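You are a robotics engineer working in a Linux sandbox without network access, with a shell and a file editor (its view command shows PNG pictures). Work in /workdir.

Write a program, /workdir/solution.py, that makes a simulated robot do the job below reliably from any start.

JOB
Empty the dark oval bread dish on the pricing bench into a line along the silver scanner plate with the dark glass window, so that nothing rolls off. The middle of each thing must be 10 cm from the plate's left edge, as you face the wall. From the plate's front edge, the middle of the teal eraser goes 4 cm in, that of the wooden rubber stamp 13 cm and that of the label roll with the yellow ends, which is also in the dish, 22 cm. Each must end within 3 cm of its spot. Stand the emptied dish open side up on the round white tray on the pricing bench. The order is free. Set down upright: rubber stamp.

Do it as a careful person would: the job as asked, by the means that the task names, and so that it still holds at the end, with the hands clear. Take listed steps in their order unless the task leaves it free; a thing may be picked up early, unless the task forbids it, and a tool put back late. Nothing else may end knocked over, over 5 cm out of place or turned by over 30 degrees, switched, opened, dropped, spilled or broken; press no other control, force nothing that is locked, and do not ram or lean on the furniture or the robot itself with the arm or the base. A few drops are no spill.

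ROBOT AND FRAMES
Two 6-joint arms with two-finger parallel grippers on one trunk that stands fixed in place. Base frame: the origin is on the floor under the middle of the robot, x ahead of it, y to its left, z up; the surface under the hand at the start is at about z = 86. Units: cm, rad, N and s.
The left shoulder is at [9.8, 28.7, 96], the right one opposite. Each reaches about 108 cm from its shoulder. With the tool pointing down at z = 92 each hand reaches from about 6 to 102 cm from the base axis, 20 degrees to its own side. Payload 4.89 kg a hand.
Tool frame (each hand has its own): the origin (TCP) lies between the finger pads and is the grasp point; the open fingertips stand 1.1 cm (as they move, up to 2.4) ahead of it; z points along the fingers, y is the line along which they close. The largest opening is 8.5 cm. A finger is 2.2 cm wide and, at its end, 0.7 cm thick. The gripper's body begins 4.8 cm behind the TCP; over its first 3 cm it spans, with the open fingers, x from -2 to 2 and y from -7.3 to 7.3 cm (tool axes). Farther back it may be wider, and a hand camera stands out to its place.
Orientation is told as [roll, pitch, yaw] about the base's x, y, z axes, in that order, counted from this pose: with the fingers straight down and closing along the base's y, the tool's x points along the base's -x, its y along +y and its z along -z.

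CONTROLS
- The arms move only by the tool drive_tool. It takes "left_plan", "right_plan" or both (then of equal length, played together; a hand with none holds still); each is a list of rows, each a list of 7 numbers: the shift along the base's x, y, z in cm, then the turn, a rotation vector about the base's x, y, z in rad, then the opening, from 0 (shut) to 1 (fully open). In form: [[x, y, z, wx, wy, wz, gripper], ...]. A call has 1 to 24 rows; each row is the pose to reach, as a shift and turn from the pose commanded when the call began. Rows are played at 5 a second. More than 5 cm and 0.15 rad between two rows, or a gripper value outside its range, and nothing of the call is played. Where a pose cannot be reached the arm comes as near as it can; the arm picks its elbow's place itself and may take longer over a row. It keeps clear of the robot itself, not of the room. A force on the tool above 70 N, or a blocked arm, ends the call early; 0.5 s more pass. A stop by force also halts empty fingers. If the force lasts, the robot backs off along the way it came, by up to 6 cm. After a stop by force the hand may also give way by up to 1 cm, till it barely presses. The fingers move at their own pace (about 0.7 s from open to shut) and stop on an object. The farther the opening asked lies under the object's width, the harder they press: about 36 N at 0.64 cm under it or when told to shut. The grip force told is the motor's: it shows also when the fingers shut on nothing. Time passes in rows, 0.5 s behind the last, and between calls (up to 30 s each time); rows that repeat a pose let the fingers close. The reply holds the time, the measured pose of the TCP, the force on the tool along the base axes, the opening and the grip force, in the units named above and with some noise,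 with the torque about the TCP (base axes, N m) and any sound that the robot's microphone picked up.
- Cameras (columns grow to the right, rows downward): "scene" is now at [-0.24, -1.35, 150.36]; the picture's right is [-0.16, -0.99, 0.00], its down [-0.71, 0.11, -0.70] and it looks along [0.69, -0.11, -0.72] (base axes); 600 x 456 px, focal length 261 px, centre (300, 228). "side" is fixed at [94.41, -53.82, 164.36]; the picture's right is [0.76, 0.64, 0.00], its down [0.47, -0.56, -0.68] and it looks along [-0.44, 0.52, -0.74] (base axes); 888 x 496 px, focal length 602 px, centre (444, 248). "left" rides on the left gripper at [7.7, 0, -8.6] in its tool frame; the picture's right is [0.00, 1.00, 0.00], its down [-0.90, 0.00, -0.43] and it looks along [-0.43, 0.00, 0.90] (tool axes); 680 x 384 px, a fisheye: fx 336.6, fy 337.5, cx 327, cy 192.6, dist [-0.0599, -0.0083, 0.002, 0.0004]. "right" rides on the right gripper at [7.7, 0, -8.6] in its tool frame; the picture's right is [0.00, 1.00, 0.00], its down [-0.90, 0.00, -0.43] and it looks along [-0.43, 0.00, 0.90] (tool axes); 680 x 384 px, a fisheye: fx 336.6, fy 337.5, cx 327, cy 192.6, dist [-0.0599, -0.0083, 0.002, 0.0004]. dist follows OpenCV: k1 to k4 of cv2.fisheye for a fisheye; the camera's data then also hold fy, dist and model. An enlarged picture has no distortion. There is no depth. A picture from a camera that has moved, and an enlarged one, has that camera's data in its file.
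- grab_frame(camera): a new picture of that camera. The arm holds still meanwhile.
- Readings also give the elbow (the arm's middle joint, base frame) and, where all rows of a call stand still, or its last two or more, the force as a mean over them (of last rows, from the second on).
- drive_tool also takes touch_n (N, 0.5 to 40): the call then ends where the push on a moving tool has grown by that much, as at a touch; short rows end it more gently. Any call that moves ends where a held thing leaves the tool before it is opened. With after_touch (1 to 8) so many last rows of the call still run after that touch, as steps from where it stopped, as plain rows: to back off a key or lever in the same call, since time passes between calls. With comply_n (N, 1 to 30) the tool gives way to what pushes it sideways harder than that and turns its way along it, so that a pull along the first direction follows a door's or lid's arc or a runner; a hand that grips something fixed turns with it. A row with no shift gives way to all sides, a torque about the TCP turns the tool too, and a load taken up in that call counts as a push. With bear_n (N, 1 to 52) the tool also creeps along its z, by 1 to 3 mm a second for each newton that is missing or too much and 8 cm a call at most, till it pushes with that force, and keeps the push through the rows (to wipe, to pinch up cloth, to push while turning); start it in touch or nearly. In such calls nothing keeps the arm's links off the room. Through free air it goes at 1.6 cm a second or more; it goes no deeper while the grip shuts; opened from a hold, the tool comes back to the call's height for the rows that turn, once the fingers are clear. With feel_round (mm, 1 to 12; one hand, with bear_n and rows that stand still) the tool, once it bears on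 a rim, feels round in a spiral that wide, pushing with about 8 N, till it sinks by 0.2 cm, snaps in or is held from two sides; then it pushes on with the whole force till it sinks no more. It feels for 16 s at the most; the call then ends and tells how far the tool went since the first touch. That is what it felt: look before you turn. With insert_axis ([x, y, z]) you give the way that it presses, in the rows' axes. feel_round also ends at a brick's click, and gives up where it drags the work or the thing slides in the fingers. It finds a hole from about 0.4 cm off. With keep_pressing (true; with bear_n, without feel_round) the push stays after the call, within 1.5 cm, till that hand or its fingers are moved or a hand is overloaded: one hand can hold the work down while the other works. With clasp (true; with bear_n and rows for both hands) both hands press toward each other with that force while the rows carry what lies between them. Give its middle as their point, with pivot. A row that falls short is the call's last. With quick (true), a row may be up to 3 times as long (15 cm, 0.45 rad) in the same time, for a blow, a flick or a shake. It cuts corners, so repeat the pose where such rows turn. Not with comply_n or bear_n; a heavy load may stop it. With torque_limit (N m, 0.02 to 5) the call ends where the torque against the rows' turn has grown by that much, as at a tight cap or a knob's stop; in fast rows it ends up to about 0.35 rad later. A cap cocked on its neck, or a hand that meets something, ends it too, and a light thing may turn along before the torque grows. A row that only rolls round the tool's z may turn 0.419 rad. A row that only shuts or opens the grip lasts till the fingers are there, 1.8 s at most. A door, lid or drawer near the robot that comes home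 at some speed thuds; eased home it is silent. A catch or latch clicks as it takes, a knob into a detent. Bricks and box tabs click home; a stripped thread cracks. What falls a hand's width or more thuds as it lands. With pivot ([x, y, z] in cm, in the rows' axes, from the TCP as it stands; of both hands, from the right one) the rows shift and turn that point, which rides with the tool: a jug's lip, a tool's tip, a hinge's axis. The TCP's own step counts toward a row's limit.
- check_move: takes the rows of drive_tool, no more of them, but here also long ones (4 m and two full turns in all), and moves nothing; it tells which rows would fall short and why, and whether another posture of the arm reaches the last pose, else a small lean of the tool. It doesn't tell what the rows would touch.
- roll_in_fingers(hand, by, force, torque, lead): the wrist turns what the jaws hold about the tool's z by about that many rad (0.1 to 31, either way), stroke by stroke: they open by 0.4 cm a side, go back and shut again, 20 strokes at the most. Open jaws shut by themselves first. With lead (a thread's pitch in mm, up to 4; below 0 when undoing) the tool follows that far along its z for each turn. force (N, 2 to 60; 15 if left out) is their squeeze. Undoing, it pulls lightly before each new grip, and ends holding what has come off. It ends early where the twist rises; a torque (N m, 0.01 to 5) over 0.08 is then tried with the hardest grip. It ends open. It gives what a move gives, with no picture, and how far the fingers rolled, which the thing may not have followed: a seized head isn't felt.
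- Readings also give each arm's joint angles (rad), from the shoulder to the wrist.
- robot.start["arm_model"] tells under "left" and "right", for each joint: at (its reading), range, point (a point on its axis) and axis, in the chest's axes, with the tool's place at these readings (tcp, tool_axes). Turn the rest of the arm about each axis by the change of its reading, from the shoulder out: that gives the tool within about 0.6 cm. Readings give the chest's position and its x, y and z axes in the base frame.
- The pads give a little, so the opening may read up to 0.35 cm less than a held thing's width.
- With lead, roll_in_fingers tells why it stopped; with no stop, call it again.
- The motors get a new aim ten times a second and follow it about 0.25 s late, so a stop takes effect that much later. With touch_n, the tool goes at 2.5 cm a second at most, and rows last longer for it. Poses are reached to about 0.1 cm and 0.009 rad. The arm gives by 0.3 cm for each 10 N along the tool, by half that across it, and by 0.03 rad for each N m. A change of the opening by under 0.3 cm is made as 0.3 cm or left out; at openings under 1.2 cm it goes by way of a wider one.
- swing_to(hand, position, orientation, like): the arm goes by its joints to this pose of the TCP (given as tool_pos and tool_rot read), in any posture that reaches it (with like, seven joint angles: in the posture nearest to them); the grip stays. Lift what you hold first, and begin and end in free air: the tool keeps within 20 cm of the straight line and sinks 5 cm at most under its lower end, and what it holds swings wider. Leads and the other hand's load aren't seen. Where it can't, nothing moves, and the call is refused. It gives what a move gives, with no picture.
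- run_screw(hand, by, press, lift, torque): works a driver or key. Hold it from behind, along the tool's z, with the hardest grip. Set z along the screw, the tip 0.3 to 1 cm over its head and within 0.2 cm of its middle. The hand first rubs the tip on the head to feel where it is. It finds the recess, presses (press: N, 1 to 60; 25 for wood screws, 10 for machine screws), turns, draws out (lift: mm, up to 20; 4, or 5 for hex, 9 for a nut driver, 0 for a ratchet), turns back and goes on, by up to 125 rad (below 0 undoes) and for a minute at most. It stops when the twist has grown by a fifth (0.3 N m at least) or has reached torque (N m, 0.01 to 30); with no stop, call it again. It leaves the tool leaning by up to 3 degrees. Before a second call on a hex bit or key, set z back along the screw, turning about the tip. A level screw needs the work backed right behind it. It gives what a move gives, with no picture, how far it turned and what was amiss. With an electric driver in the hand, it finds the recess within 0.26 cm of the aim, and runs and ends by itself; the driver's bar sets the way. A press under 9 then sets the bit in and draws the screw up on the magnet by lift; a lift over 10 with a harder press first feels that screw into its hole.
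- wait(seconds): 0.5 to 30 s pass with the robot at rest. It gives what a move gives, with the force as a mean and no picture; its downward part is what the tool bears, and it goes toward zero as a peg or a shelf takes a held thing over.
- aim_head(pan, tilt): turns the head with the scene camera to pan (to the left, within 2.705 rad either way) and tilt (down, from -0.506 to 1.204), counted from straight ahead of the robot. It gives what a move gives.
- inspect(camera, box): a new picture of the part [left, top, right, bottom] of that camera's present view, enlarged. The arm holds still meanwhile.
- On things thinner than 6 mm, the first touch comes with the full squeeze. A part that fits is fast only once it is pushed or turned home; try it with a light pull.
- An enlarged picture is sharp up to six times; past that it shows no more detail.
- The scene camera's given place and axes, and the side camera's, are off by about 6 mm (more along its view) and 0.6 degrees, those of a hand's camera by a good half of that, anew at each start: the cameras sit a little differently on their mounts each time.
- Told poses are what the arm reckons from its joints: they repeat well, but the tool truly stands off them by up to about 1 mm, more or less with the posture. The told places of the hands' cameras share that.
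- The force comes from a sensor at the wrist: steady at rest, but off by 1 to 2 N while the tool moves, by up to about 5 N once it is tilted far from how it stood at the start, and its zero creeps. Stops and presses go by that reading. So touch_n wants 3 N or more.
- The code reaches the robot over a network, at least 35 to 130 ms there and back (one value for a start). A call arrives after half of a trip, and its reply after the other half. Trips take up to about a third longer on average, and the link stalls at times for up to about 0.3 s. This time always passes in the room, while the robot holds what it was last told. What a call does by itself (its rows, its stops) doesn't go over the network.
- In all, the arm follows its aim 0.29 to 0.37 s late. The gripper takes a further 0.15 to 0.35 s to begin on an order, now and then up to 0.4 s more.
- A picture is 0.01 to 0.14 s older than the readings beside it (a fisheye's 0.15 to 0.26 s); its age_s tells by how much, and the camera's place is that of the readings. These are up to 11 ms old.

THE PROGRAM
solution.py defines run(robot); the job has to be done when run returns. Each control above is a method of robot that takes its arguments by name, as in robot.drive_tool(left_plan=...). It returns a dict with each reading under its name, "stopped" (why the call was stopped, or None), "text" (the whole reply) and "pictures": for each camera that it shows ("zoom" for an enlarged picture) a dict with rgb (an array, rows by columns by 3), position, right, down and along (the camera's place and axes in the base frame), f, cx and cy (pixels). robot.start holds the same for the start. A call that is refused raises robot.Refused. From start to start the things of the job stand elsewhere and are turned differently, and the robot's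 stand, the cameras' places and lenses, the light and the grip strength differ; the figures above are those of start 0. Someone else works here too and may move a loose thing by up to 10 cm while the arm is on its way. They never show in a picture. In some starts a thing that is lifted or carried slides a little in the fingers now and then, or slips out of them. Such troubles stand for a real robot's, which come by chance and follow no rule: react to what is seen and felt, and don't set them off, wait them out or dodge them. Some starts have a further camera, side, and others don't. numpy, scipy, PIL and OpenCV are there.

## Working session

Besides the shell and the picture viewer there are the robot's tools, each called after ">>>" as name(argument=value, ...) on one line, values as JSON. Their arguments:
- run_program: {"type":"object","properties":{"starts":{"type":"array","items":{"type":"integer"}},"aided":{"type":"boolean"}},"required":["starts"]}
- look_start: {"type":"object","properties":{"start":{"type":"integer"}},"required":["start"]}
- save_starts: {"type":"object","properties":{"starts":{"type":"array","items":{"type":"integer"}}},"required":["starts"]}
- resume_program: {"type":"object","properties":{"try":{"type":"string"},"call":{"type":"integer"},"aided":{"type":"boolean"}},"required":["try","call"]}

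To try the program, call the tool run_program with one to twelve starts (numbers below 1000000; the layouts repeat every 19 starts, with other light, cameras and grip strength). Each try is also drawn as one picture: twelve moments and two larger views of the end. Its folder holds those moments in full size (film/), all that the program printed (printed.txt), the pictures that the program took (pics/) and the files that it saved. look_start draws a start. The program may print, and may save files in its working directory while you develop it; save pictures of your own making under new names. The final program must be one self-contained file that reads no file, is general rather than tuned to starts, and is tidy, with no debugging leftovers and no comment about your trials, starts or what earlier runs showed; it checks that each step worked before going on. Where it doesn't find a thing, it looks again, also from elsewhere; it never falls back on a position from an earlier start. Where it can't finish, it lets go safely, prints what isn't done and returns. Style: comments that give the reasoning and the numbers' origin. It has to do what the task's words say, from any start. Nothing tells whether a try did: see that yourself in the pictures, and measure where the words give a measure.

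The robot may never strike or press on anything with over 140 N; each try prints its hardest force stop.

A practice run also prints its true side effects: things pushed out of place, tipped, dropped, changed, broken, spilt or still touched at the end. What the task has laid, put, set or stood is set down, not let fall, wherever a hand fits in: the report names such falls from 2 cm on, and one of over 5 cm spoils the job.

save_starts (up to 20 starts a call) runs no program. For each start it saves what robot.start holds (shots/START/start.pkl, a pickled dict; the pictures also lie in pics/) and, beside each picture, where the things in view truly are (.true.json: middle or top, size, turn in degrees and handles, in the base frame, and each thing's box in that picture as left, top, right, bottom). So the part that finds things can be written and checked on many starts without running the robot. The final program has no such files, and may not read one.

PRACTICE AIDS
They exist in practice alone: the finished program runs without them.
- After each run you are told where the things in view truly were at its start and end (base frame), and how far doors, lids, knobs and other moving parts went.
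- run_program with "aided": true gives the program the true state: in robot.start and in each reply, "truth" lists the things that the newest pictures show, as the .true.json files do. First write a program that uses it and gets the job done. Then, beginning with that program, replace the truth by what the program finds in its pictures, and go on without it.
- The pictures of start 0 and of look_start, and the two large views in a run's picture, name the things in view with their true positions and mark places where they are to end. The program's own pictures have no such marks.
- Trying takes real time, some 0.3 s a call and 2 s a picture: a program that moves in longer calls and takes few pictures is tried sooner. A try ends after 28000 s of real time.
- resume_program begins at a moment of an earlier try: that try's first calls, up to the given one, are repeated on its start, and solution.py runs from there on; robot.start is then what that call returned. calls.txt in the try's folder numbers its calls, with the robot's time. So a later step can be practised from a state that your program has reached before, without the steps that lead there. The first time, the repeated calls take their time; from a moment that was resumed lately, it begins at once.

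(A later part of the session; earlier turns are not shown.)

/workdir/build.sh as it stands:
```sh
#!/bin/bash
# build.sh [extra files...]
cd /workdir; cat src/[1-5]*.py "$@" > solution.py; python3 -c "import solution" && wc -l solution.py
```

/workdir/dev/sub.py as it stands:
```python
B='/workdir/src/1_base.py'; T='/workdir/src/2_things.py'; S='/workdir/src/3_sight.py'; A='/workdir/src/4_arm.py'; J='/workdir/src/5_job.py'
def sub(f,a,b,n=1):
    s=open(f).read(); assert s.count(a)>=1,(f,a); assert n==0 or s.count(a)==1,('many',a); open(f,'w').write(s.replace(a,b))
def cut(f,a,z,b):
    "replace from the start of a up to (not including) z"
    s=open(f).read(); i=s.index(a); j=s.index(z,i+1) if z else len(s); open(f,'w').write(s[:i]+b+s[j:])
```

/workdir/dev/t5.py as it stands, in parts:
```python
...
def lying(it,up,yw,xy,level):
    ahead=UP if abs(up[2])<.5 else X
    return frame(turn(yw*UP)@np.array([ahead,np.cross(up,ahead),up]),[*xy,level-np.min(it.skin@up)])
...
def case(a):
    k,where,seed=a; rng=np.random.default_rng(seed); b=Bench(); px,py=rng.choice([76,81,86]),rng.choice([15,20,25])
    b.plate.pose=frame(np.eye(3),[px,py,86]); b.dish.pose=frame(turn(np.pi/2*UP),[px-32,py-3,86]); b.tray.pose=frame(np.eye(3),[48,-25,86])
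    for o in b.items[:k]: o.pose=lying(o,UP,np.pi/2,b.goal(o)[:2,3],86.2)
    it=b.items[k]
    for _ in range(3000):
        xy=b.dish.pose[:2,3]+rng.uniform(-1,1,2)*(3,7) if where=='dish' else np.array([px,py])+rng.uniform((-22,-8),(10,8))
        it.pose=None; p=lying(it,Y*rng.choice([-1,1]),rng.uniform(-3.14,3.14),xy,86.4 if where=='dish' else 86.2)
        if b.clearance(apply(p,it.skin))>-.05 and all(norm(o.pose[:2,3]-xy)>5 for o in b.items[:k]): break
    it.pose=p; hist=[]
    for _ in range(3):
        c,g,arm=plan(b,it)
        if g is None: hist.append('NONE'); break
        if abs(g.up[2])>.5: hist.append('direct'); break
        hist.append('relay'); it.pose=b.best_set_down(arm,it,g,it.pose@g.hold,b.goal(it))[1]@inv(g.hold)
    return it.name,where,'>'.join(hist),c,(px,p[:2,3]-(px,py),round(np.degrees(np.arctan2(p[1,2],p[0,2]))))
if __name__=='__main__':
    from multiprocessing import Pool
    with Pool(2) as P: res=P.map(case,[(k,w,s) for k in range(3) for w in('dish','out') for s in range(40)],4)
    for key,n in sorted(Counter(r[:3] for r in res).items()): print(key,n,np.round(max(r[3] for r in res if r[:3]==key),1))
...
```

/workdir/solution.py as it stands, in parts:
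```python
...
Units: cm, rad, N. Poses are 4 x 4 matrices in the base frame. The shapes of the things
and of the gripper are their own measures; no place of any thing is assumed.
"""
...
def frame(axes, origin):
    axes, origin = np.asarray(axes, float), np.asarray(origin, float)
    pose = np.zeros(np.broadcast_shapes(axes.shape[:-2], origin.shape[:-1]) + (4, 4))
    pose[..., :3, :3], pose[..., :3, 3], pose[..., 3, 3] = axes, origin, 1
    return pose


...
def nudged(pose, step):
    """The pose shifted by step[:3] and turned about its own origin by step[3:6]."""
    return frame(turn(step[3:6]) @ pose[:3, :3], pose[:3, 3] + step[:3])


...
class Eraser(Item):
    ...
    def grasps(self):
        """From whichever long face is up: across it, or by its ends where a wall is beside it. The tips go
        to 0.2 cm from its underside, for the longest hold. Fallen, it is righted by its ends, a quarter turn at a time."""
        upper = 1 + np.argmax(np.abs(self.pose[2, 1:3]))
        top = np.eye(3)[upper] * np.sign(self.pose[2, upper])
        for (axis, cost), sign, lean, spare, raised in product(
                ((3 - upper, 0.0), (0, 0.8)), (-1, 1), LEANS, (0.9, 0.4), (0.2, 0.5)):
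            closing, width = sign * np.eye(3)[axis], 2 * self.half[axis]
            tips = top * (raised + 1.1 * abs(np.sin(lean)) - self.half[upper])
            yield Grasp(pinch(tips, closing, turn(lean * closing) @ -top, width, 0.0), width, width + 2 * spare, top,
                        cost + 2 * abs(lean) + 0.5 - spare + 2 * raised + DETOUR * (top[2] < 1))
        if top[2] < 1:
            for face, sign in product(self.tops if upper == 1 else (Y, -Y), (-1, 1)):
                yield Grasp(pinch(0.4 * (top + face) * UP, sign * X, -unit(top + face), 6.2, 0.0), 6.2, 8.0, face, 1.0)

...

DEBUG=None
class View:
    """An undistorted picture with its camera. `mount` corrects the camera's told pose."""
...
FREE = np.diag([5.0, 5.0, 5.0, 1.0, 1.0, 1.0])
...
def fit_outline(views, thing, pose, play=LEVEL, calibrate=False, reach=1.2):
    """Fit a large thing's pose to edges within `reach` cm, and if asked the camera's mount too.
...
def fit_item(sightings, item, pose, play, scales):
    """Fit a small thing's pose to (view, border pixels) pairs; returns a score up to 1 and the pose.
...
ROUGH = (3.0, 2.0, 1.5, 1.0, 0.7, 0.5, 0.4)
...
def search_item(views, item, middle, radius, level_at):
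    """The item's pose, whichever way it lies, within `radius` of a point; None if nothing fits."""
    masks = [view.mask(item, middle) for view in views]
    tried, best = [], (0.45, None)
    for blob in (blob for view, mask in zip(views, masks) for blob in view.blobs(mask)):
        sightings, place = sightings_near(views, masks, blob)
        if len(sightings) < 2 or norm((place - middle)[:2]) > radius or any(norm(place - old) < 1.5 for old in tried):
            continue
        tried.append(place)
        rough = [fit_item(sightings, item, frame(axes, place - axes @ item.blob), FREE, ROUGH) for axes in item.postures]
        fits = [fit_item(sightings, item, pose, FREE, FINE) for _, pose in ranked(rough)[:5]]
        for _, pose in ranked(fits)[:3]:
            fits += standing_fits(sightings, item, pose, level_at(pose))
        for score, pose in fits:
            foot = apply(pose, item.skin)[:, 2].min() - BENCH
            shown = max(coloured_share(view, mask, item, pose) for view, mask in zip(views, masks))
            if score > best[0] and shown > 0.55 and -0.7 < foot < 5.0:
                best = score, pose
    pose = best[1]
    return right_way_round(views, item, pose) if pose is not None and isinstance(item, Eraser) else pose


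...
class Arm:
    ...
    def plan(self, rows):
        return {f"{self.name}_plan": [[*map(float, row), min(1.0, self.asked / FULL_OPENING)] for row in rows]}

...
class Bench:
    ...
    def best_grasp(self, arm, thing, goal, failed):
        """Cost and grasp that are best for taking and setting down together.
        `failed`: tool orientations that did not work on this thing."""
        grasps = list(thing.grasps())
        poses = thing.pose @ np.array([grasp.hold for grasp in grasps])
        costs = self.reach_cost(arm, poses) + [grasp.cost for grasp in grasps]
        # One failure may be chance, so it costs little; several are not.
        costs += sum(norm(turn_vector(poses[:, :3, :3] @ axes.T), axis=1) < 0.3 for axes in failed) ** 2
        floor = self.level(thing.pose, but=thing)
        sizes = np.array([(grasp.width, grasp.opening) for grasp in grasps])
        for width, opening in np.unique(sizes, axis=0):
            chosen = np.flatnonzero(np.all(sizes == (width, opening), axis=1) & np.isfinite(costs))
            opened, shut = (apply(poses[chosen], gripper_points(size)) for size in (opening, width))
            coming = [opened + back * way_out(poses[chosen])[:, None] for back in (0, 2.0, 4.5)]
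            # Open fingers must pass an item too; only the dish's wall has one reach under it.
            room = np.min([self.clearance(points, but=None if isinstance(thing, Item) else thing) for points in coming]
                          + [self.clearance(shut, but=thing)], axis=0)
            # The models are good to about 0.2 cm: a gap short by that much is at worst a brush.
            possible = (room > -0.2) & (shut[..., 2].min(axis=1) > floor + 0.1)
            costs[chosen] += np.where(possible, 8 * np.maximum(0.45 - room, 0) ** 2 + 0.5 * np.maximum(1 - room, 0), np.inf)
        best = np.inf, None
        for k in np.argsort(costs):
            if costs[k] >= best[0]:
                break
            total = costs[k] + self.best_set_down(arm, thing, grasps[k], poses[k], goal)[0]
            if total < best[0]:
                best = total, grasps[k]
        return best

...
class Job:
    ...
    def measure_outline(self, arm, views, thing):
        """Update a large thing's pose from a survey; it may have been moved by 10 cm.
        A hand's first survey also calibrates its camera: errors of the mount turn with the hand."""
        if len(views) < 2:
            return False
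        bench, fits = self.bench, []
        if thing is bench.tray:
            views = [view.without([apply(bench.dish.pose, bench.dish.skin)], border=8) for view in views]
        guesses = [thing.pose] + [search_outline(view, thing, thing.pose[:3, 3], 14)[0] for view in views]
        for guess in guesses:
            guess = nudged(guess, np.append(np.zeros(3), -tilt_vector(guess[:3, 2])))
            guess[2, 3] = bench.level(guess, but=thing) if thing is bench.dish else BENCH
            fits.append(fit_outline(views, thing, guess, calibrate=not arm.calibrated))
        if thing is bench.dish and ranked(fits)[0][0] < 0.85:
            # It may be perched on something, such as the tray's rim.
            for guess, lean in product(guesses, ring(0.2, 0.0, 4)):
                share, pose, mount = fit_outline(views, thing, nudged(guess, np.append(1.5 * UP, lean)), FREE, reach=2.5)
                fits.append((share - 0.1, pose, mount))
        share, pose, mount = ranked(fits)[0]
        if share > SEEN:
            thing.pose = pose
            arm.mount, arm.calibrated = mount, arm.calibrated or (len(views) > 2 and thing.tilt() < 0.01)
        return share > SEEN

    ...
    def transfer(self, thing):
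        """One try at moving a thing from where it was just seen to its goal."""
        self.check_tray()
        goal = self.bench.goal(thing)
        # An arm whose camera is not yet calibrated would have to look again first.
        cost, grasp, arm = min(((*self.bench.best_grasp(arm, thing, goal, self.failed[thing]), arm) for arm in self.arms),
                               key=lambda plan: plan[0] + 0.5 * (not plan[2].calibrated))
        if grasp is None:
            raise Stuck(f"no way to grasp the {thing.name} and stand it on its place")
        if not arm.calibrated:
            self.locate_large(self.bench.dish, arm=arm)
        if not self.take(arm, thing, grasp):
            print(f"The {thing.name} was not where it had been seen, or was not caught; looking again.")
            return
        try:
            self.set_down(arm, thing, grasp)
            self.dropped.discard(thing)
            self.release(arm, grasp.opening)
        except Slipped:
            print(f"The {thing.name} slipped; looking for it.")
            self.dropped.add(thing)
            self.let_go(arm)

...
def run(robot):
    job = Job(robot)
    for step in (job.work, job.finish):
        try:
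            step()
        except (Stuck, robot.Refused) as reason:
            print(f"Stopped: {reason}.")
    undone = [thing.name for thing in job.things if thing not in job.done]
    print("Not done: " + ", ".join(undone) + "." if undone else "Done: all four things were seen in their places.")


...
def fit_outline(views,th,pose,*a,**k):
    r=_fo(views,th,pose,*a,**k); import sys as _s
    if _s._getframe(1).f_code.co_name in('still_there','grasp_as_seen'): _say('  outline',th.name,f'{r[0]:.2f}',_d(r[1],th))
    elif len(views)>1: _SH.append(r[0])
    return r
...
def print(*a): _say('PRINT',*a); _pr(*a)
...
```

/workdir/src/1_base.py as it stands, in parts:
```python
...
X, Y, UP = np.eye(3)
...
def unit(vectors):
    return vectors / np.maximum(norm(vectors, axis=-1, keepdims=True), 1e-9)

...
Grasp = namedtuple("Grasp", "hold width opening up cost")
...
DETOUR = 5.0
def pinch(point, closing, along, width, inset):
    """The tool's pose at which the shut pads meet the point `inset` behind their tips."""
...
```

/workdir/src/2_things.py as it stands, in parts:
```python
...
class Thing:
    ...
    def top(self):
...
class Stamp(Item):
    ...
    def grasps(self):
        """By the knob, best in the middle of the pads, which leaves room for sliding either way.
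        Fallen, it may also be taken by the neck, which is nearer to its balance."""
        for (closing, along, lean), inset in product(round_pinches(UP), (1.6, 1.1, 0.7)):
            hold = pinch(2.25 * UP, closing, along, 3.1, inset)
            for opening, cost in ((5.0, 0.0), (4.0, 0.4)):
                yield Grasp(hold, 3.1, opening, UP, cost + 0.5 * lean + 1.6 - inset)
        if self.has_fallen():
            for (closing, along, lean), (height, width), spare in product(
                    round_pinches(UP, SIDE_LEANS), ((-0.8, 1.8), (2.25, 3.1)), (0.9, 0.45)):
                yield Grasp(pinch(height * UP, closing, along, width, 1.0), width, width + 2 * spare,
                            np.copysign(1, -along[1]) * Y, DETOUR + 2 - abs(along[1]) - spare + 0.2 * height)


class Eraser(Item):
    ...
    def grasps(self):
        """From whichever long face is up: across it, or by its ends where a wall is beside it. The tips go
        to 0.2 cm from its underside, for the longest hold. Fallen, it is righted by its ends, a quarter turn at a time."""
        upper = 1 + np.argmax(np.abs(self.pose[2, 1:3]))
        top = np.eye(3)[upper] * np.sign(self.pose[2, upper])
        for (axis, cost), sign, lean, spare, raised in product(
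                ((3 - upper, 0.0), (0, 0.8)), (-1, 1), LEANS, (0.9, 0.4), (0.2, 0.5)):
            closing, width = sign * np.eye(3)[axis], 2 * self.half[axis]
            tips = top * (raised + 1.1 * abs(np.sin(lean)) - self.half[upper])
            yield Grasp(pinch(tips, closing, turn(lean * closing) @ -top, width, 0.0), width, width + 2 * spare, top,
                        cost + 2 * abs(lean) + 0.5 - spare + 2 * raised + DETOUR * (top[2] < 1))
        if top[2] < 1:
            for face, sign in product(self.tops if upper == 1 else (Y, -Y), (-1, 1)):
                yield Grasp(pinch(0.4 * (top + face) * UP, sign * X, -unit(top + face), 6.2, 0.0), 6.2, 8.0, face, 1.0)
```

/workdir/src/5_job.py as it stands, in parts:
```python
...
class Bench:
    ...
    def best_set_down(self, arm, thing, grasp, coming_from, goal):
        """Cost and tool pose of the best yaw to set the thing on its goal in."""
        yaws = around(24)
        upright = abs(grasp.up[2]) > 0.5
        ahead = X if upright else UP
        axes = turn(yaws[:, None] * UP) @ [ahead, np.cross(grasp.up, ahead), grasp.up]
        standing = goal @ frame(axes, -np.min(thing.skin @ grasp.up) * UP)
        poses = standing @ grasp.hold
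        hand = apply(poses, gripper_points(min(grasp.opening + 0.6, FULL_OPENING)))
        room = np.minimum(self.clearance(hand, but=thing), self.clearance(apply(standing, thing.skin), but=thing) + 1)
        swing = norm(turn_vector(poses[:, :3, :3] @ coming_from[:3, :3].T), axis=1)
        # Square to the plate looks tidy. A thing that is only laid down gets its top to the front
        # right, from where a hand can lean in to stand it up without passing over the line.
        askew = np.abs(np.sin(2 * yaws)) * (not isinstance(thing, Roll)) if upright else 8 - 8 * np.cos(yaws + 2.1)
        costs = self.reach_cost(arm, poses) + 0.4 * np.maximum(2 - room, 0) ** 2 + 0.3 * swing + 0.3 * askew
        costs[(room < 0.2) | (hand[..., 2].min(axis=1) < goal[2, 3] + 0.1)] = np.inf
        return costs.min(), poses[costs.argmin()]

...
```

```bash
cd /workdir/dev && export OMP_NUM_THREADS=1 OPENBLAS_NUM_THREADS=1 && python3 - <<'E'
from sub import *
sub(T,'''                yield Grasp(pinch(height * UP, closing, along, width, 1.0), width, width + 2 * spare,
                            np.copysign(1, -along[1]) * Y, DETOUR + 2 - abs(along[1]) - spare + 0.2 * height)
''','''                side = min(self.sides, key=along.dot)
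                yield Grasp(pinch(height * UP, closing, along, width, 1.0), width, width + 2 * spare,
                            side, DETOUR + 2 + along @ side - spare + 0.2 * height + abs(side[0]))
''')
sub(J,'''        ahead = X if upright else UP
''','''        ahead = X if upright else unit(UP - grasp.up[2] * grasp.up)
''')
sub('t5.py',"ahead=UP if abs(up[2])<.5 else X","ahead=unit(UP-up[2]*up) if abs(up[2])<.5 else X")
sub('t5.py',"Y*rng.choice([-1,1])","it.sides[rng.integers(len(it.sides))]")
sub('t5.py',"if abs(g.up[2])>.5:","if max(np.dot(it.tops,g.up))>.9:")
sub('t5.py',"for _ in range(3):","for _ in range(4):")
sub('t5.py',"rng.uniform((-22,-8),(10,8))","rng.uniform((-22,-10),(10,10))")
sub('t5.py',"range(40)","range(60)")
E
cd .. && python3 dev/t5.py && ./build.sh dev/wrap.py dev/res.py
```

```text
('eraser', 'dish', 'direct') 1 5.0
('eraser', 'dish', 'relay>direct') 41 4.1
('eraser', 'dish', 'relay>relay>direct') 12 2.6
('eraser', 'dish', 'relay>relay>relay>relay') 6 5.4
('eraser', 'out', 'NONE') 1 inf
('eraser', 'out', 'direct') 20 5.9
('eraser', 'out', 'relay>direct') 30 2.7
('eraser', 'out', 'relay>relay>direct') 5 2.6
('eraser', 'out', 'relay>relay>relay>relay') 4 5.4
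('label roll', 'dish', 'direct') 32 4.1
('label roll', 'dish', 'relay>direct') 28 2.3
('label roll', 'out', 'direct') 60 2.4
('rubber stamp', 'dish', 'NONE') 7 inf
('rubber stamp', 'dish', 'relay>direct') 23 5.9
('rubber stamp', 'dish', 'relay>relay>direct') 30 5.6
('rubber stamp', 'out', 'NONE') 4 inf
('rubber stamp', 'out', 'direct') 26 6.6
('rubber stamp', 'out', 'relay>direct') 29 5.5
('rubber stamp', 'out', 'relay>relay>direct') 1 5.6
('rubber stamp', 'dish', 'NONE') (np.int64(86), array([-30.22,  -3.45]), -80)
('rubber stamp', 'dish', 'NONE') (np.int64(86), array([-34.03,  -2.19]), -103)
('rubber stamp', 'dish', 'NONE') (np.int64(76), array([-33.92,  -4.1 ]), 94)
('rubber stamp', 'dish', 'NONE') (np.int64(86), array([-33.74,  -6.48]), -91)
('rubber stamp', 'dish', 'NONE') (np.int64(86), array([-33.73,  -6.77]), -99)
('rubber stamp', 'dish', 'NONE') (np.int64(76), array([-34.46,  -2.37]), -99)
('rubber stamp', 'dish', 'NONE') (np.int64(86), array([-33.87,  -5.75]), -95)
('rubber stamp', 'out', 'NONE') (np.int64(81), array([6.32, 5.31]), -162)
('rubber stamp', 'out', 'NONE') (np.int64(76), array([ 5.91, -5.15]), -6)
('rubber stamp', 'out', 'NONE') (np.int64(86), array([ 5.86, -5.63]), -3)
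('rubber stamp', 'out', 'NONE') (np.int64(86), array([ 4.43, -7.66]), -113)
('eraser', 'out', 'NONE') (np.int64(86), array([ 5.86, -5.63]), 0)
1593 solution.py
```

```bash
cd /workdir/dev && export OMP_NUM_THREADS=1 OPENBLAS_NUM_THREADS=1 && python3 - <<'E'
from sub import *
sub(T,"DETOUR * (top[2] < 1))","DETOUR * (1 - top[2]))")
sub('t5.py',"round(np.degrees(np.arctan2(p[1,2],p[0,2]))))","round(np.degrees(np.arctan2(p[1,2],p[0,2]))),p[2,:3])")
E
cd .. && python3 dev/t5.py && ./build.sh dev/wrap.py dev/res.py
```

```text
('eraser', 'dish', 'direct') 1 5.0
('eraser', 'dish', 'relay>direct') 41 4.1
('eraser', 'dish', 'relay>relay>direct') 16 2.6
('eraser', 'dish', 'relay>relay>relay>direct') 2 2.6
('eraser', 'out', 'NONE') 1 inf
('eraser', 'out', 'direct') 20 5.9
('eraser', 'out', 'relay>direct') 32 2.7
('eraser', 'out', 'relay>relay>direct') 5 2.6
('eraser', 'out', 'relay>relay>relay>direct') 2 2.6
('label roll', 'dish', 'direct') 32 4.1
('label roll', 'dish', 'relay>direct') 28 2.3
('label roll', 'out', 'direct') 60 2.4
('rubber stamp', 'dish', 'NONE') 7 inf
('rubber stamp', 'dish', 'relay>direct') 23 5.9
('rubber stamp', 'dish', 'relay>relay>direct') 30 5.6
('rubber stamp', 'out', 'NONE') 4 inf
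('rubber stamp', 'out', 'direct') 26 6.6
('rubber stamp', 'out', 'relay>direct') 29 5.5
('rubber stamp', 'out', 'relay>relay>direct') 1 5.6
('rubber stamp', 'dish', 'NONE') (np.int64(86), array([-30.22,  -3.45]), -80, array([-0.94,  0.  , -0.34]))
('rubber stamp', 'dish', 'NONE') (np.int64(86), array([-34.03,  -2.19]), -103, array([-0.94,  0.  , -0.34]))
('rubber stamp', 'dish', 'NONE') (np.int64(76), array([-33.92,  -4.1 ]), 94, array([ 0.94,  0.  , -0.34]))
('rubber stamp', 'dish', 'NONE') (np.int64(86), array([-33.74,  -6.48]), -91, array([-0.94,  0.  , -0.34]))
('rubber stamp', 'dish', 'NONE') (np.int64(86), array([-33.73,  -6.77]), -99, array([-0.94,  0.  , -0.34]))
('rubber stamp', 'dish', 'NONE') (np.int64(76), array([-34.46,  -2.37]), -99, array([ 0.94,  0.  , -0.34]))
('rubber stamp', 'dish', 'NONE') (np.int64(86), array([-33.87,  -5.75]), -95, array([ 0.94,  0.  , -0.34]))
('rubber stamp', 'out', 'NONE') (np.int64(81), array([6.32, 5.31]), -162, array([-0.94,  0.  , -0.34]))
('rubber stamp', 'out', 'NONE') (np.int64(76), array([ 5.91, -5.15]), -6, array([0., 1., 0.]))
('rubber stamp', 'out', 'NONE') (np.int64(86), array([ 5.86, -5.63]), -3, array([-0.94,  0.  , -0.34]))
('rubber stamp', 'out', 'NONE') (np.int64(86), array([ 4.43, -7.66]), -113, array([-0.94,  0.  , -0.34]))
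('eraser', 'out', 'NONE') (np.int64(86), array([ 5.86, -5.63]), 0, array([ 0.,  0., -1.]))
1593 solution.py
```

>>> resume_program(try="013_start5", call=229, aided=true)

```text
start 5: the program ran to its end; ended at 817 s after 180 calls; force stops 0; side effects: none; picture: runs/017_start5/film.png
truly, at the start (base frame, cm): label roll middle [49.0, 17.1, 90.1], turned -88.0 degrees; scanner plate top [81.0, 25.0, 86.2], turned -90.0 degrees; rubber stamp middle [46.9, 24.7, 90.3], turned -99.0 degrees; eraser middle [49.4, 22.7, 87.0], turned -97.0 degrees; bread dish middle [49.0, 22.0, 89.4], turned -90.0 degrees; round tray middle [48.4, -12.2, 87.6], turned -113.0 degrees; woven tray middle [83.0, 57.5, 89.1], turned -88.0 degrees; promotion sticker middle [69.2, -24.5, 86.1], turned -94.0 degrees; backing card middle [69.0, -28.0, 86.0], turned -94.0 degrees
truly, at the end (base frame, cm): label roll middle [89.0, 25.0, 89.2], turned -48.0 degrees; scanner plate top [81.0, 25.0, 86.2], turned -90.0 degrees; rubber stamp middle [80.0, 24.7, 90.1], turned 90.0 degrees; eraser middle [71.1, 24.9, 86.8], turned -90.0 degrees; bread dish middle [48.3, -12.2, 89.7], turned -90.0 degrees; round tray middle [48.4, -12.2, 87.6], turned -113.0 degrees; promotion sticker middle [68.7, -31.5, 86.1], turned -94.0 degrees
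truly, parts that move: price checker switch turns from -12 (shut) to 12 (open) degrees: 12 at the start, 12 to 12 on the way, 12 at the end; clear key slides from 0 (shut) to 3 (open) mm: -0 at the start, -0 to -0 on the way, -0 at the end; barcode scanner trigger turns from 0 (shut) to 12 (open) degrees: -0 at the start, -0 to -0 on the way, -0 at the end; print key slides from 0 (shut) to 3 (open) mm: -0 at the start, -0 to -0 on the way, -0 at the end; printer lid turns from 0 (shut) to 95 (open) degrees: -0 at the start, -0 to -0 on the way, -0 at the end; left stock cupboard door turns from 0 (shut) to 108 (open) degrees: 0 at the start, 0 to 0 on the way, 0 at the end; top label chest drawer slides from 0 (shut) to 655 (open) mm: 0 at the start, 0 to 0 on the way, 0 at the end; right stock cupboard door turns from 0 (shut) to 108 (open) degrees: 0 at the start, 0 to 0 on the way, 0 at the end
Done: all four things were seen in their places.
```

```bash
cd /workdir/dev && python3 - <<'E'
from sub import *
import re
s=open(S).read(); s=s.replace('DEBUG=None\n',''); s=re.sub(r'.*if DEBUG is not None.*\n','',s); open(S,'w').write(s)
sub(B,'''and of the gripper are their own measures; no place of any thing is assumed.''','''and of the gripper are their own measures; where the things stand is always found by sight.''')
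sub(J,'''        except (Stuck, robot.Refused) as reason:
''','''        except Exception as reason:  # whatever ends the work, the hands must still be freed
''')
E
cd .. && ./build.sh && grep -nE "DEBUG|truth|open\(|pickle|imwrite|start [0-9]|runs?/|trial" solution.py; awk 'length>120{print FILENAME": "FNR": "length}' src/*.py; python3 -m pyflakes solution.py 2>&1 | head -5; python3 - <<'E'
import ast,re
src=open('/workdir/solution.py').read(); t=ast.parse(src)
names=[n.name for n in ast.walk(t) if isinstance(n,(ast.FunctionDef,ast.ClassDef))]+[x.id for n in t.body if isinstance(n,ast.Assign) for x in n.targets if isinstance(x,ast.Name)]+[a.asname or a.name for n in t.body if isinstance(n,(ast.Import,ast.ImportFrom)) for a in n.names]
print('unused:',[n for n in set(names) if len(re.findall(r'\b'+n+r'\b',src))<2])
E
```

```text
1506 solution.py
src/2_things.py: 255: 123
src/3_sight.py: 335: 121
src/5_job.py: 99: 124
src/5_job.py: 231: 121
src/5_job.py: 431: 122
python3.13: No module named pyflakes
unused: ['run']
```

```bash
cd /workdir/dev && python3 - <<'E'
from sub import *
sub(T,'''for the longest hold. Fallen, it is righted by its ends, a quarter turn at a time."""''','''for the longest hold. Fallen, it is righted by its ends, in quarter turns."""''')
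sub(S,'''        rough = [fit_item(sightings, item, frame(axes, place - axes @ item.blob), FREE, ROUGH) for axes in item.postures]''','''        rough = [fit_item(sightings, item, frame(axes, place - axes @ item.blob), FREE, ROUGH)
                 for axes in item.postures]''')
sub(J,'''            costs[chosen] += np.where(possible, 8 * np.maximum(0.45 - room, 0) ** 2 + 0.5 * np.maximum(1 - room, 0), np.inf)''','''            tightness = 8 * np.maximum(0.45 - room, 0) ** 2 + 0.5 * np.maximum(1 - room, 0)
            costs[chosen] += np.where(possible, tightness, np.inf)''')
sub(J,'''                share, pose, mount = fit_outline(views, thing, nudged(guess, np.append(1.5 * UP, lean)), FREE, reach=2.5)''','''                perched = nudged(guess, np.append(1.5 * UP, lean))
                share, pose, mount = fit_outline(views, thing, perched, FREE, reach=2.5)''')
sub(J,'''        # An arm whose camera is not yet calibrated would have to look again first.
        cost, grasp, arm = min(((*self.bench.best_grasp(arm, thing, goal, self.failed[thing]), arm) for arm in self.arms),
                               key=lambda plan: plan[0] + 0.5 * (not plan[2].calibrated))
''','''        plans = [(*self.bench.best_grasp(arm, thing, goal, self.failed[thing]), arm) for arm in self.arms]
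        # An arm whose camera is not yet calibrated would have to look again first.
        _, grasp, arm = min(plans, key=lambda plan: plan[0] + 0.5 * (not plan[2].calibrated))
''')
E
cd .. && ./build.sh && awk 'length>120{print FILENAME": "FNR": "length}' src/*.py; cp solution.py final_v1.py
```

```text
1509 solution.py
```

>>> run_program(starts=[100,101,102,103,104,105,106,107,108,109,110,111])

```text
start 100: the program ran to its end; ended at 236 s after 125 calls; force stops 0; side effects: none; picture: runs/018_start100/film.png
truly, at the start (base frame, cm): label roll middle [49.0, 17.1, 90.1], turned -88.0 degrees; scanner plate top [81.0, 25.0, 86.2], turned -90.0 degrees; rubber stamp middle [46.9, 24.7, 90.3], turned -99.0 degrees; eraser middle [49.4, 22.7, 87.0], turned -97.0 degrees; bread dish middle [49.0, 22.0, 89.4], turned -90.0 degrees; round tray middle [48.4, -12.2, 87.6], turned -113.0 degrees; woven tray middle [83.0, 57.5, 89.1], turned -87.0 degrees; promotion sticker middle [69.2, -24.5, 86.1], turned -94.0 degrees; backing card middle [69.0, -28.0, 86.0], turned -94.0 degrees
truly, at the end (base frame, cm): label roll middle [89.0, 25.1, 89.2], turned -97.0 degrees; scanner plate top [81.0, 25.0, 86.2], turned -90.0 degrees; rubber stamp middle [80.1, 25.0, 90.1], turned -90.0 degrees; eraser middle [71.0, 25.0, 86.8], turned -89.0 degrees; bread dish middle [48.3, -12.2, 89.7], turned -89.0 degrees; round tray middle [48.4, -12.2, 87.6], turned -113.0 degrees; promotion sticker middle [68.8, -31.5, 86.1], turned -94.0 degrees
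truly, parts that move: barcode scanner trigger turns from 0 (shut) to 12 (open) degrees: -0 at the start, -0 to -0 on the way, -0 at the end; price checker switch turns from -12 (shut) to 12 (open) degrees: 12 at the start, 12 to 12 on the way, 12 at the end; clear key slides from 0 (shut) to 3 (open) mm: -0 at the start, -0 to -0 on the way, -0 at the end; print key slides from 0 (shut) to 3 (open) mm: -0 at the start, -0 to -0 on the way, -0 at the end; printer lid turns from 0 (shut) to 95 (open) degrees: -0 at the start, -0 to -0 on the way, -0 at the end; left stock cupboard door turns from 0 (shut) to 108 (open) degrees: 0 at the start, 0 to 0 on the way, 0 at the end; right stock cupboard door turns from 0 (shut) to 108 (open) degrees: 0 at the start, 0 to 0 on the way, 0 at the end
Done: all four things were seen in their places.

start 101: the program ran to its end; ended at 263 s after 129 calls; force stops 0; side effects: none; picture: runs/018_start101/film.png
truly, at the start (base frame, cm): label roll middle [49.0, 7.1, 90.1], turned -88.0 degrees; scanner plate top [81.0, 15.0, 86.2], turned -90.0 degrees; rubber stamp middle [46.9, 14.7, 90.3], turned -99.0 degrees; eraser middle [49.4, 12.7, 87.0], turned -97.0 degrees; bread dish middle [49.0, 12.0, 89.4], turned -90.0 degrees; round tray middle [47.4, -36.4, 87.6], turned -85.0 degrees; woven tray middle [83.0, 47.5, 89.1], turned -88.0 degrees; promotion sticker middle [69.2, -34.5, 86.1], turned -94.0 degrees; backing card middle [69.0, -38.0, 86.0], turned -94.0 degrees; promotion sticker middle [68.7, -41.5, 86.1], turned -94.0 degrees
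truly, at the end (base frame, cm): label roll middle [89.0, 14.9, 89.2], turned -97.0 degrees; scanner plate top [81.0, 15.0, 86.2], turned -90.0 degrees; rubber stamp middle [80.1, 14.9, 90.1], turned -90.0 degrees; eraser middle [71.0, 15.0, 86.8], turned -91.0 degrees; bread dish middle [47.4, -36.3, 89.7], turned -90.0 degrees; round tray middle [47.4, -36.4, 87.6], turned -85.0 degrees; promotion sticker middle [68.7, -41.5, 86.1], turned -94.0 degrees; backing card middle [69.0, -38.0, 86.0], turned -94.0 degrees; promotion sticker middle [69.2, -34.5, 86.1], turned -94.0 degrees
truly, parts that move: barcode scanner trigger turns from 0 (shut) to 12 (open) degrees: -0 at the start, -0 to -0 on the way, -0 at the end; price checker switch turns from -12 (shut) to 12 (open) degrees: 12 at the start, 12 to 12 on the way, 12 at the end; clear key slides from 0 (shut) to 3 (open) mm: -0 at the start, -0 to -0 on the way, -0 at the end; print key slides from 0 (shut) to 3 (open) mm: -0 at the start, -0 to -0 on the way, -0 at the end; printer lid turns from 0 (shut) to 95 (open) degrees: -0 at the start, -0 to -0 on the way, -0 at the end; left stock cupboard door turns from 0 (shut) to 108 (open) degrees: 0 at the start, 0 to 0 on the way, 0 at the end
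Done: all four things were seen in their places.

start 102: the program ran to its end; ended at 250 s after 129 calls; force stops 0; side effects: none; picture: runs/018_start102/film.png
truly, at the start (base frame, cm): label roll middle [54.0, 7.1, 90.1], turned -88.0 degrees; scanner plate top [86.0, 15.0, 86.2], turned -90.0 degrees; rubber stamp middle [51.9, 14.7, 90.3], turned -99.0 degrees; eraser middle [54.4, 12.7, 87.0], turned -97.0 degrees; bread dish middle [54.0, 12.0, 89.4], turned -90.0 degrees; round tray middle [53.1, -34.9, 87.6], turned -153.0 degrees
truly, at the end (base frame, cm): label roll middle [94.0, 14.9, 89.2], turned -90.0 degrees; scanner plate top [86.0, 15.0, 86.2], turned -90.0 degrees; rubber stamp middle [85.0, 15.0, 90.1], turned -92.0 degrees; eraser middle [76.0, 15.0, 86.8], turned -90.0 degrees; bread dish middle [53.1, -34.9, 89.7], turned -90.0 degrees; round tray middle [53.1, -34.9, 87.6], turned -153.0 degrees
truly, parts that move: barcode scanner trigger turns from 0 (shut) to 12 (open) degrees: -0 at the start, -0 to -0 on the way, -0 at the end; price checker switch turns from -12 (shut) to 12 (open) degrees: 12 at the start, 12 to 12 on the way, 12 at the end; clear key slides from 0 (shut) to 3 (open) mm: -0 at the start, -0 to -0 on the way, -0 at the end; print key slides from 0 (shut) to 3 (open) mm: -0 at the start, -0 to -0 on the way, -0 at the end; printer lid turns from 0 (shut) to 95 (open) degrees: -0 at the start, -0 to -0 on the way, -0 at the end; left stock cupboard door turns from 0 (shut) to 108 (open) degrees: 0 at the start, 0 to 0 on the way, 0 at the end; right stock cupboard door turns from 0 (shut) to 108 (open) degrees: 0 at the start, 0 to 0 on the way, 0 at the end
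Done: all four things were seen in their places.

start 103: the program ran to its end; ended at 258 s after 129 calls; force stops 0; side effects: none; picture: runs/018_start103/film.png
truly, at the start (base frame, cm): label roll middle [44.0, 7.1, 90.1], turned -88.0 degrees; scanner plate top [76.0, 15.0, 86.2], turned -90.0 degrees; rubber stamp middle [41.9, 14.7, 90.3], turned -99.0 degrees; eraser middle [44.4, 12.7, 87.0], turned -97.0 degrees; bread dish middle [44.0, 12.0, 89.4], turned -90.0 degrees; round tray middle [43.2, -29.9, 87.6], turned 151.0 degrees; promotion sticker middle [64.2, -34.5, 86.1], turned -94.0 degrees; backing card middle [64.0, -38.0, 86.0], turned -94.0 degrees; promotion sticker middle [63.7, -41.5, 86.1], turned -94.0 degrees; woven tray middle [78.0, 47.5, 89.1], turned -88.0 degrees
truly, at the end (base frame, cm): label roll middle [84.0, 15.1, 89.2], turned -99.0 degrees; scanner plate top [76.0, 15.0, 86.2], turned -90.0 degrees; rubber stamp middle [75.1, 15.0, 90.1], turned -90.0 degrees; eraser middle [66.0, 15.0, 86.8], turned -90.0 degrees; bread dish middle [43.2, -29.9, 89.7], turned -90.0 degrees; round tray middle [43.2, -29.9, 87.6], turned 151.0 degrees; promotion sticker middle [63.7, -41.5, 86.1], turned -94.0 degrees; backing card middle [64.0, -38.0, 86.0], turned -94.0 degrees; promotion sticker middle [64.2, -34.5, 86.1], turned -94.0 degrees
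truly, parts that move: barcode scanner trigger turns from 0 (shut) to 12 (open) degrees: -0 at the start, -0 to -0 on the way, -0 at the end; price checker switch turns from -12 (shut) to 12 (open) degrees: 12 at the start, 12 to 12 on the way, 12 at the end; clear key slides from 0 (shut) to 3 (open) mm: -0 at the start, -0 to -0 on the way, -0 at the end; print key slides from 0 (shut) to 3 (open) mm: -0 at the start, -0 to -0 on the way, -0 at the end; printer lid turns from 0 (shut) to 95 (open) degrees: -0 at the start, -0 to -0 on the way, -0 at the end; left stock cupboard door turns from 0 (shut) to 108 (open) degrees: 0 at the start, 0 to 0 on the way, 0 at the end; right stock cupboard door turns from 0 (shut) to 108 (open) degrees: 0 at the start, 0 to 0 on the way, 0 at the end
Done: all four things were seen in their places.

start 104: the program ran to its end; ended at 255 s after 129 calls; force stops 0; side effects: none; picture: runs/018_start104/film.png
truly, at the start (base frame, cm): label roll middle [44.0, 7.1, 90.1], turned -88.0 degrees; scanner plate top [76.0, 15.0, 86.2], turned -90.0 degrees; rubber stamp middle [41.9, 14.7, 90.3], turned -99.0 degrees; eraser middle [44.4, 12.7, 87.0], turned -97.0 degrees; bread dish middle [44.0, 12.0, 89.4], turned -90.0 degrees; round tray middle [45.4, -25.9, 87.6], turned 82.0 degrees; woven tray middle [78.0, 47.5, 89.1], turned -87.0 degrees; promotion sticker middle [64.2, -34.5, 86.1], turned -94.0 degrees
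truly, at the end (base frame, cm): label roll middle [84.0, 15.0, 89.2], turned -92.0 degrees; scanner plate top [76.0, 15.0, 86.2], turned -90.0 degrees; rubber stamp middle [75.0, 15.0, 90.1], turned -90.0 degrees; eraser middle [66.1, 14.9, 86.8], turned -90.0 degrees; bread dish middle [45.2, -25.9, 89.7], turned -90.0 degrees; round tray middle [45.4, -25.9, 87.6], turned 82.0 degrees; promotion sticker middle [63.8, -41.5, 86.1], turned -94.0 degrees; backing card middle [64.0, -38.0, 86.0], turned -94.0 degrees; promotion sticker middle [64.2, -34.5, 86.1], turned -94.0 degrees
truly, parts that move: barcode scanner trigger turns from 0 (shut) to 12 (open) degrees: -0 at the start, -0 to -0 on the way, -0 at the end; price checker switch turns from -12 (shut) to 12 (open) degrees: 12 at the start, 12 to 12 on the way, 12 at the end; clear key slides from 0 (shut) to 3 (open) mm: -0 at the start, -0 to -0 on the way, -0 at the end; print key slides from 0 (shut) to 3 (open) mm: -0 at the start, -0 to -0 on the way, -0 at the end; printer lid turns from 0 (shut) to 95 (open) degrees: -0 at the start, -0 to -0 on the way, -0 at the end; left stock cupboard door turns from 0 (shut) to 108 (open) degrees: 0 at the start, 0 to 0 on the way, 0 at the end; right stock cupboard door turns from 0 (shut) to 108 (open) degrees: 0 at the start, 0 to 0 on the way, 0 at the end
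Done: all four things were seen in their places.

start 105: the program ran to its end; ended at 259 s after 129 calls; force stops 0; side effects: none; picture: runs/018_start105/film.png
truly, at the start (base frame, cm): label roll middle [49.0, 12.0, 90.1], turned -89.0 degrees; scanner plate top [81.0, 20.0, 86.2], turned -90.0 degrees; rubber stamp middle [45.8, 20.1, 90.5], turned -98.0 degrees; eraser middle [49.3, 17.3, 87.0], turned -94.0 degrees; bread dish middle [49.0, 17.0, 89.4], turned -90.0 degrees; round tray middle [48.9, -20.2, 87.6], turned 84.0 degrees
truly, at the end (base frame, cm): label roll middle [88.9, 20.0, 89.2], turned -90.0 degrees; scanner plate top [81.0, 20.0, 86.2], turned -90.0 degrees; rubber stamp middle [80.1, 20.0, 90.1], turned -92.0 degrees; eraser middle [71.0, 19.9, 86.8], turned -90.0 degrees; bread dish middle [48.9, -20.2, 89.7], turned -90.0 degrees; round tray middle [48.9, -20.2, 87.6], turned 84.0 degrees; promotion sticker middle [68.8, -36.5, 86.1], turned -94.0 degrees; backing card middle [69.0, -33.0, 86.0], turned -94.0 degrees
truly, parts that move: barcode scanner trigger turns from 0 (shut) to 12 (open) degrees: -0 at the start, -0 to -0 on the way, -0 at the end; price checker switch turns from -12 (shut) to 12 (open) degrees: 12 at the start, 12 to 12 on the way, 12 at the end; clear key slides from 0 (shut) to 3 (open) mm: -0 at the start, -0 to -0 on the way, -0 at the end; print key slides from 0 (shut) to 3 (open) mm: -0 at the start, -0 to -0 on the way, -0 at the end; printer lid turns from 0 (shut) to 95 (open) degrees: -0 at the start, -0 to -0 on the way, -0 at the end; left stock cupboard door turns from 0 (shut) to 108 (open) degrees: 0 at the start, 0 to 0 on the way, 0 at the end; right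 stock cupboard door turns from 0 (shut) to 108 (open) degrees: 0 at the start, 0 to 0 on the way, 0 at the end
Done: all four things were seen in their places.

start 106: the program ran to its end; ended at 253 s after 129 calls; force stops 0; side effects: none; picture: runs/018_start106/film.png
truly, at the start (base frame, cm): label roll middle [54.0, 7.0, 90.1], turned -89.0 degrees; scanner plate top [86.0, 15.0, 86.2], turned -90.0 degrees; rubber stamp middle [50.8, 15.0, 90.5], turned -98.0 degrees; eraser middle [54.3, 12.3, 87.0], turned -94.0 degrees; bread dish middle [54.0, 12.0, 89.4], turned -90.0 degrees; round tray middle [53.0, -29.3, 87.6], turned 12.0 degrees; promotion sticker middle [74.2, -34.5, 86.1], turned -94.0 degrees; backing card middle [74.0, -38.0, 86.0], turned -94.0 degrees; promotion sticker middle [73.7, -41.5, 86.1], turned -94.0 degrees
truly, at the end (base frame, cm): label roll middle [94.0, 15.0, 89.2], turned -90.0 degrees; scanner plate top [86.0, 15.0, 86.2], turned -90.0 degrees; rubber stamp middle [84.9, 14.9, 90.1], turned -94.0 degrees; eraser middle [76.0, 15.0, 86.8], turned -90.0 degrees; bread dish middle [52.9, -29.5, 89.7], turned -90.0 degrees; round tray middle [53.0, -29.3, 87.6], turned 12.0 degrees
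truly, parts that move: barcode scanner trigger turns from 0 (shut) to 12 (open) degrees: -0 at the start, -0 to -0 on the way, -0 at the end; price checker switch turns from -12 (shut) to 12 (open) degrees: 12 at the start, 12 to 12 on the way, 12 at the end; clear key slides from 0 (shut) to 3 (open) mm: -0 at the start, -0 to -0 on the way, -0 at the end; print key slides from 0 (shut) to 3 (open) mm: -0 at the start, -0 to -0 on the way, -0 at the end; printer lid turns from 0 (shut) to 95 (open) degrees: -0 at the start, -0 to -0 on the way, -0 at the end; left stock cupboard door turns from 0 (shut) to 108 (open) degrees: 0 at the start, 0 to 0 on the way, 0 at the end; right stock cupboard door turns from 0 (shut) to 108 (open) degrees: 0 at the start, 0 to 0 on the way, 0 at the end
Done: all four things were seen in their places.

start 107: the program ran to its end; ended at 241 s after 125 calls; force stops 0; side effects: none; picture: runs/018_start107/film.png
truly, at the start (base frame, cm): label roll middle [54.0, 12.0, 90.1], turned -89.0 degrees; scanner plate top [86.0, 20.0, 86.2], turned -90.0 degrees; rubber stamp middle [50.8, 20.0, 90.5], turned -98.0 degrees; eraser middle [54.3, 17.3, 87.0], turned -94.0 degrees; bread dish middle [54.0, 17.0, 89.4], turned -90.0 degrees; round tray middle [72.2, -11.7, 87.6], turned -87.0 degrees; promotion sticker middle [74.2, -29.5, 86.1], turned -94.0 degrees; backing card middle [74.0, -33.0, 86.0], turned -94.0 degrees; promotion sticker middle [73.7, -36.5, 86.1], turned -94.0 degrees
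truly, at the end (base frame, cm): label roll middle [94.0, 19.9, 89.2], turned -95.0 degrees; scanner plate top [86.0, 20.0, 86.2], turned -90.0 degrees; rubber stamp middle [85.0, 19.9, 90.1], turned -91.0 degrees; eraser middle [76.0, 19.9, 86.8], turned -89.0 degrees; bread dish middle [72.0, -11.7, 89.7], turned -89.0 degrees; round tray middle [72.2, -11.7, 87.6], turned -87.0 degrees
truly, parts that move: barcode scanner trigger turns from 0 (shut) to 12 (open) degrees: -0 at the start, -0 to -0 on the way, -0 at the end; price checker switch turns from -12 (shut) to 12 (open) degrees: 12 at the start, 12 to 12 on the way, 12 at the end; clear key slides from 0 (shut) to 3 (open) mm: -0 at the start, -0 to -0 on the way, -0 at the end; print key slides from 0 (shut) to 3 (open) mm: -0 at the start, -0 to -0 on the way, -0 at the end; printer lid turns from 0 (shut) to 95 (open) degrees: -0 at the start, -0 to -0 on the way, -0 at the end; left stock cupboard door turns from 0 (shut) to 108 (open) degrees: 0 at the start, 0 to 0 on the way, 0 at the end
Done: all four things were seen in their places.

start 108: the program ran to its end; ended at 252 s after 129 calls; force stops 0; side effects: none; picture: runs/018_start108/film.png
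truly, at the start (base frame, cm): label roll middle [49.0, 12.1, 90.1], turned -88.0 degrees; scanner plate top [81.0, 20.0, 86.2], turned -90.0 degrees; rubber stamp middle [46.9, 19.7, 90.3], turned -99.0 degrees; eraser middle [49.4, 17.7, 87.0], turned -97.0 degrees; bread dish middle [49.0, 17.0, 89.4], turned -90.0 degrees; round tray middle [48.7, -31.4, 87.6], turned 157.0 degrees; promotion sticker middle [69.2, -29.5, 86.1], turned -94.0 degrees
truly, at the end (base frame, cm): label roll middle [89.0, 20.0, 89.2], turned -90.0 degrees; scanner plate top [81.0, 20.0, 86.2], turned -90.0 degrees; rubber stamp middle [80.1, 19.9, 90.1], turned -90.0 degrees; eraser middle [71.0, 20.0, 86.8], turned -90.0 degrees; bread dish middle [48.7, -31.4, 89.7], turned -90.0 degrees; round tray middle [48.7, -31.4, 87.6], turned 157.0 degrees; promotion sticker middle [68.8, -36.5, 86.1], turned -94.0 degrees; backing card middle [69.0, -33.0, 86.0], turned -94.0 degrees
truly, parts that move: barcode scanner trigger turns from 0 (shut) to 12 (open) degrees: -0 at the start, -0 to -0 on the way, -0 at the end; price checker switch turns from -12 (shut) to 12 (open) degrees: 12 at the start, 12 to 12 on the way, 12 at the end; clear key slides from 0 (shut) to 3 (open) mm: -0 at the start, -0 to -0 on the way, -0 at the end; print key slides from 0 (shut) to 3 (open) mm: -0 at the start, -0 to -0 on the way, -0 at the end; printer lid turns from 0 (shut) to 95 (open) degrees: -0 at the start, -0 to -0 on the way, -0 at the end; left stock cupboard door turns from 0 (shut) to 108 (open) degrees: 0 at the start, 0 to 0 on the way, 0 at the end
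Done: all four things were seen in their places.

start 109: the program ran to its end; ended at 253 s after 129 calls; force stops 0; side effects: none; picture: runs/018_start109/film.png
truly, at the start (base frame, cm): label roll middle [49.0, 12.1, 90.1], turned -88.0 degrees; scanner plate top [81.0, 20.0, 86.2], turned -90.0 degrees; rubber stamp middle [46.9, 19.7, 90.3], turned -99.0 degrees; eraser middle [49.4, 17.7, 87.0], turned -97.0 degrees; bread dish middle [49.0, 17.0, 89.4], turned -90.0 degrees; round tray middle [46.6, -24.9, 87.6], turned 101.0 degrees; promotion sticker middle [69.2, -29.5, 86.1], turned -94.0 degrees
truly, at the end (base frame, cm): label roll middle [89.0, 20.0, 89.2], turned -81.0 degrees; scanner plate top [81.0, 20.0, 86.2], turned -90.0 degrees; rubber stamp middle [80.1, 20.0, 90.1], turned -90.0 degrees; eraser middle [71.0, 19.9, 86.8], turned -90.0 degrees; bread dish middle [46.5, -24.8, 89.7], turned -90.0 degrees; round tray middle [46.6, -24.9, 87.6], turned 101.0 degrees; promotion sticker middle [68.8, -36.5, 86.1], turned -94.0 degrees; backing card middle [69.0, -33.0, 86.0], turned -94.0 degrees
truly, parts that move: barcode scanner trigger turns from 0 (shut) to 12 (open) degrees: -0 at the start, -0 to -0 on the way, -0 at the end; price checker switch turns from -12 (shut) to 12 (open) degrees: 12 at the start, 12 to 12 on the way, 12 at the end; clear key slides from 0 (shut) to 3 (open) mm: -0 at the start, -0 to -0 on the way, -0 at the end; print key slides from 0 (shut) to 3 (open) mm: -0 at the start, -0 to -0 on the way, -0 at the end; printer lid turns from 0 (shut) to 95 (open) degrees: -0 at the start, -0 to -0 on the way, -0 at the end; left stock cupboard door turns from 0 (shut) to 108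 (open) degrees: 0 at the start, 0 to 0 on the way, 0 at the end; right stock cupboard door turns from 0 (shut) to 108 (open) degrees: 0 at the start, 0 to 0 on the way, 0 at the end
Done: all four things were seen in their places.

start 110: the program ran to its end; ended at 259 s after 129 calls; force stops 0; side effects: none; picture: runs/018_start110/film.png
truly, at the start (base frame, cm): label roll middle [49.0, 12.0, 90.1], turned -89.0 degrees; scanner plate top [81.0, 20.0, 86.2], turned -90.0 degrees; rubber stamp middle [45.8, 20.0, 90.5], turned -98.0 degrees; eraser middle [49.3, 17.3, 87.0], turned -94.0 degrees; bread dish middle [49.0, 17.0, 89.4], turned -90.0 degrees; round tray middle [51.5, -33.1, 87.6], turned -2.0 degrees; woven tray middle [83.0, 52.5, 89.1], turned -88.0 degrees
truly, at the end (base frame, cm): label roll middle [89.0, 20.0, 89.2], turned -90.0 degrees; scanner plate top [81.0, 20.0, 86.2], turned -90.0 degrees; rubber stamp middle [80.0, 20.0, 90.1], turned -90.0 degrees; eraser middle [70.9, 19.9, 86.8], turned -90.0 degrees; bread dish middle [51.4, -33.1, 89.7], turned -90.0 degrees; round tray middle [51.5, -33.1, 87.6], turned -2.0 degrees; promotion sticker middle [68.7, -36.5, 86.1], turned -94.0 degrees; backing card middle [69.0, -33.0, 86.0], turned -94.0 degrees
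truly, parts that move: barcode scanner trigger turns from 0 (shut) to 12 (open) degrees: -0 at the start, -0 to -0 on the way, -0 at the end; price checker switch turns from -12 (shut) to 12 (open) degrees: 12 at the start, 12 to 12 on the way, 12 at the end; clear key slides from 0 (shut) to 3 (open) mm: -0 at the start, -0 to -0 on the way, -0 at the end; print key slides from 0 (shut) to 3 (open) mm: -0 at the start, -0 to -0 on the way, -0 at the end; printer lid turns from 0 (shut) to 95 (open) degrees: -0 at the start, -0 to -0 on the way, -0 at the end; left stock cupboard door turns from 0 (shut) to 108 (open) degrees: 0 at the start, 0 to 0 on the way, 0 at the end; cleaning cabinet drawer slides from 0 (shut) to 655 (open) mm: 0 at the start, 0 to 0 on the way, 0 at the end
Done: all four things were seen in their places.

start 111: the program ran to its end; ended at 239 s after 125 calls; force stops 0; side effects: none; picture: runs/018_start111/film.png
truly, at the start (base frame, cm): label roll middle [54.0, 12.1, 90.1], turned -88.0 degrees; scanner plate top [86.0, 20.0, 86.2], turned -90.0 degrees; rubber stamp middle [51.9, 19.7, 90.3], turned -99.0 degrees; eraser middle [54.4, 17.7, 87.0], turned -97.0 degrees; bread dish middle [54.0, 17.0, 89.4], turned -90.0 degrees; round tray middle [52.5, -17.9, 87.6], turned 23.0 degrees
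truly, at the end (base frame, cm): label roll middle [94.0, 19.9, 89.2], turned -90.0 degrees; scanner plate top [86.0, 20.0, 86.2], turned -90.0 degrees; rubber stamp middle [85.1, 20.0, 90.1], turned -90.0 degrees; eraser middle [76.1, 19.9, 86.8], turned -90.0 degrees; bread dish middle [52.4, -18.0, 89.7], turned -90.0 degrees; round tray middle [52.5, -17.9, 87.6], turned 22.0 degrees
truly, parts that move: barcode scanner trigger turns from 0 (shut) to 12 (open) degrees: -0 at the start, -0 to -0 on the way, -0 at the end; price checker switch turns from -12 (shut) to 12 (open) degrees: 12 at the start, 12 to 12 on the way, 12 at the end; clear key slides from 0 (shut) to 3 (open) mm: -0 at the start, -0 to -0 on the way, -0 at the end; print key slides from 0 (shut) to 3 (open) mm: -0 at the start, -0 to -0 on the way, -0 at the end; printer lid turns from 0 (shut) to 95 (open) degrees: -0 at the start, -0 to -0 on the way, -0 at the end; left stock cupboard door turns from 0 (shut) to 108 (open) degrees: 0 at the start, 0 to 0 on the way, 0 at the end; right stock cupboard door turns from 0 (shut) to 108 (open) degrees: 0 at the start, 0 to 0 on the way, 0 at the end
Done: all four things were seen in their places.
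```

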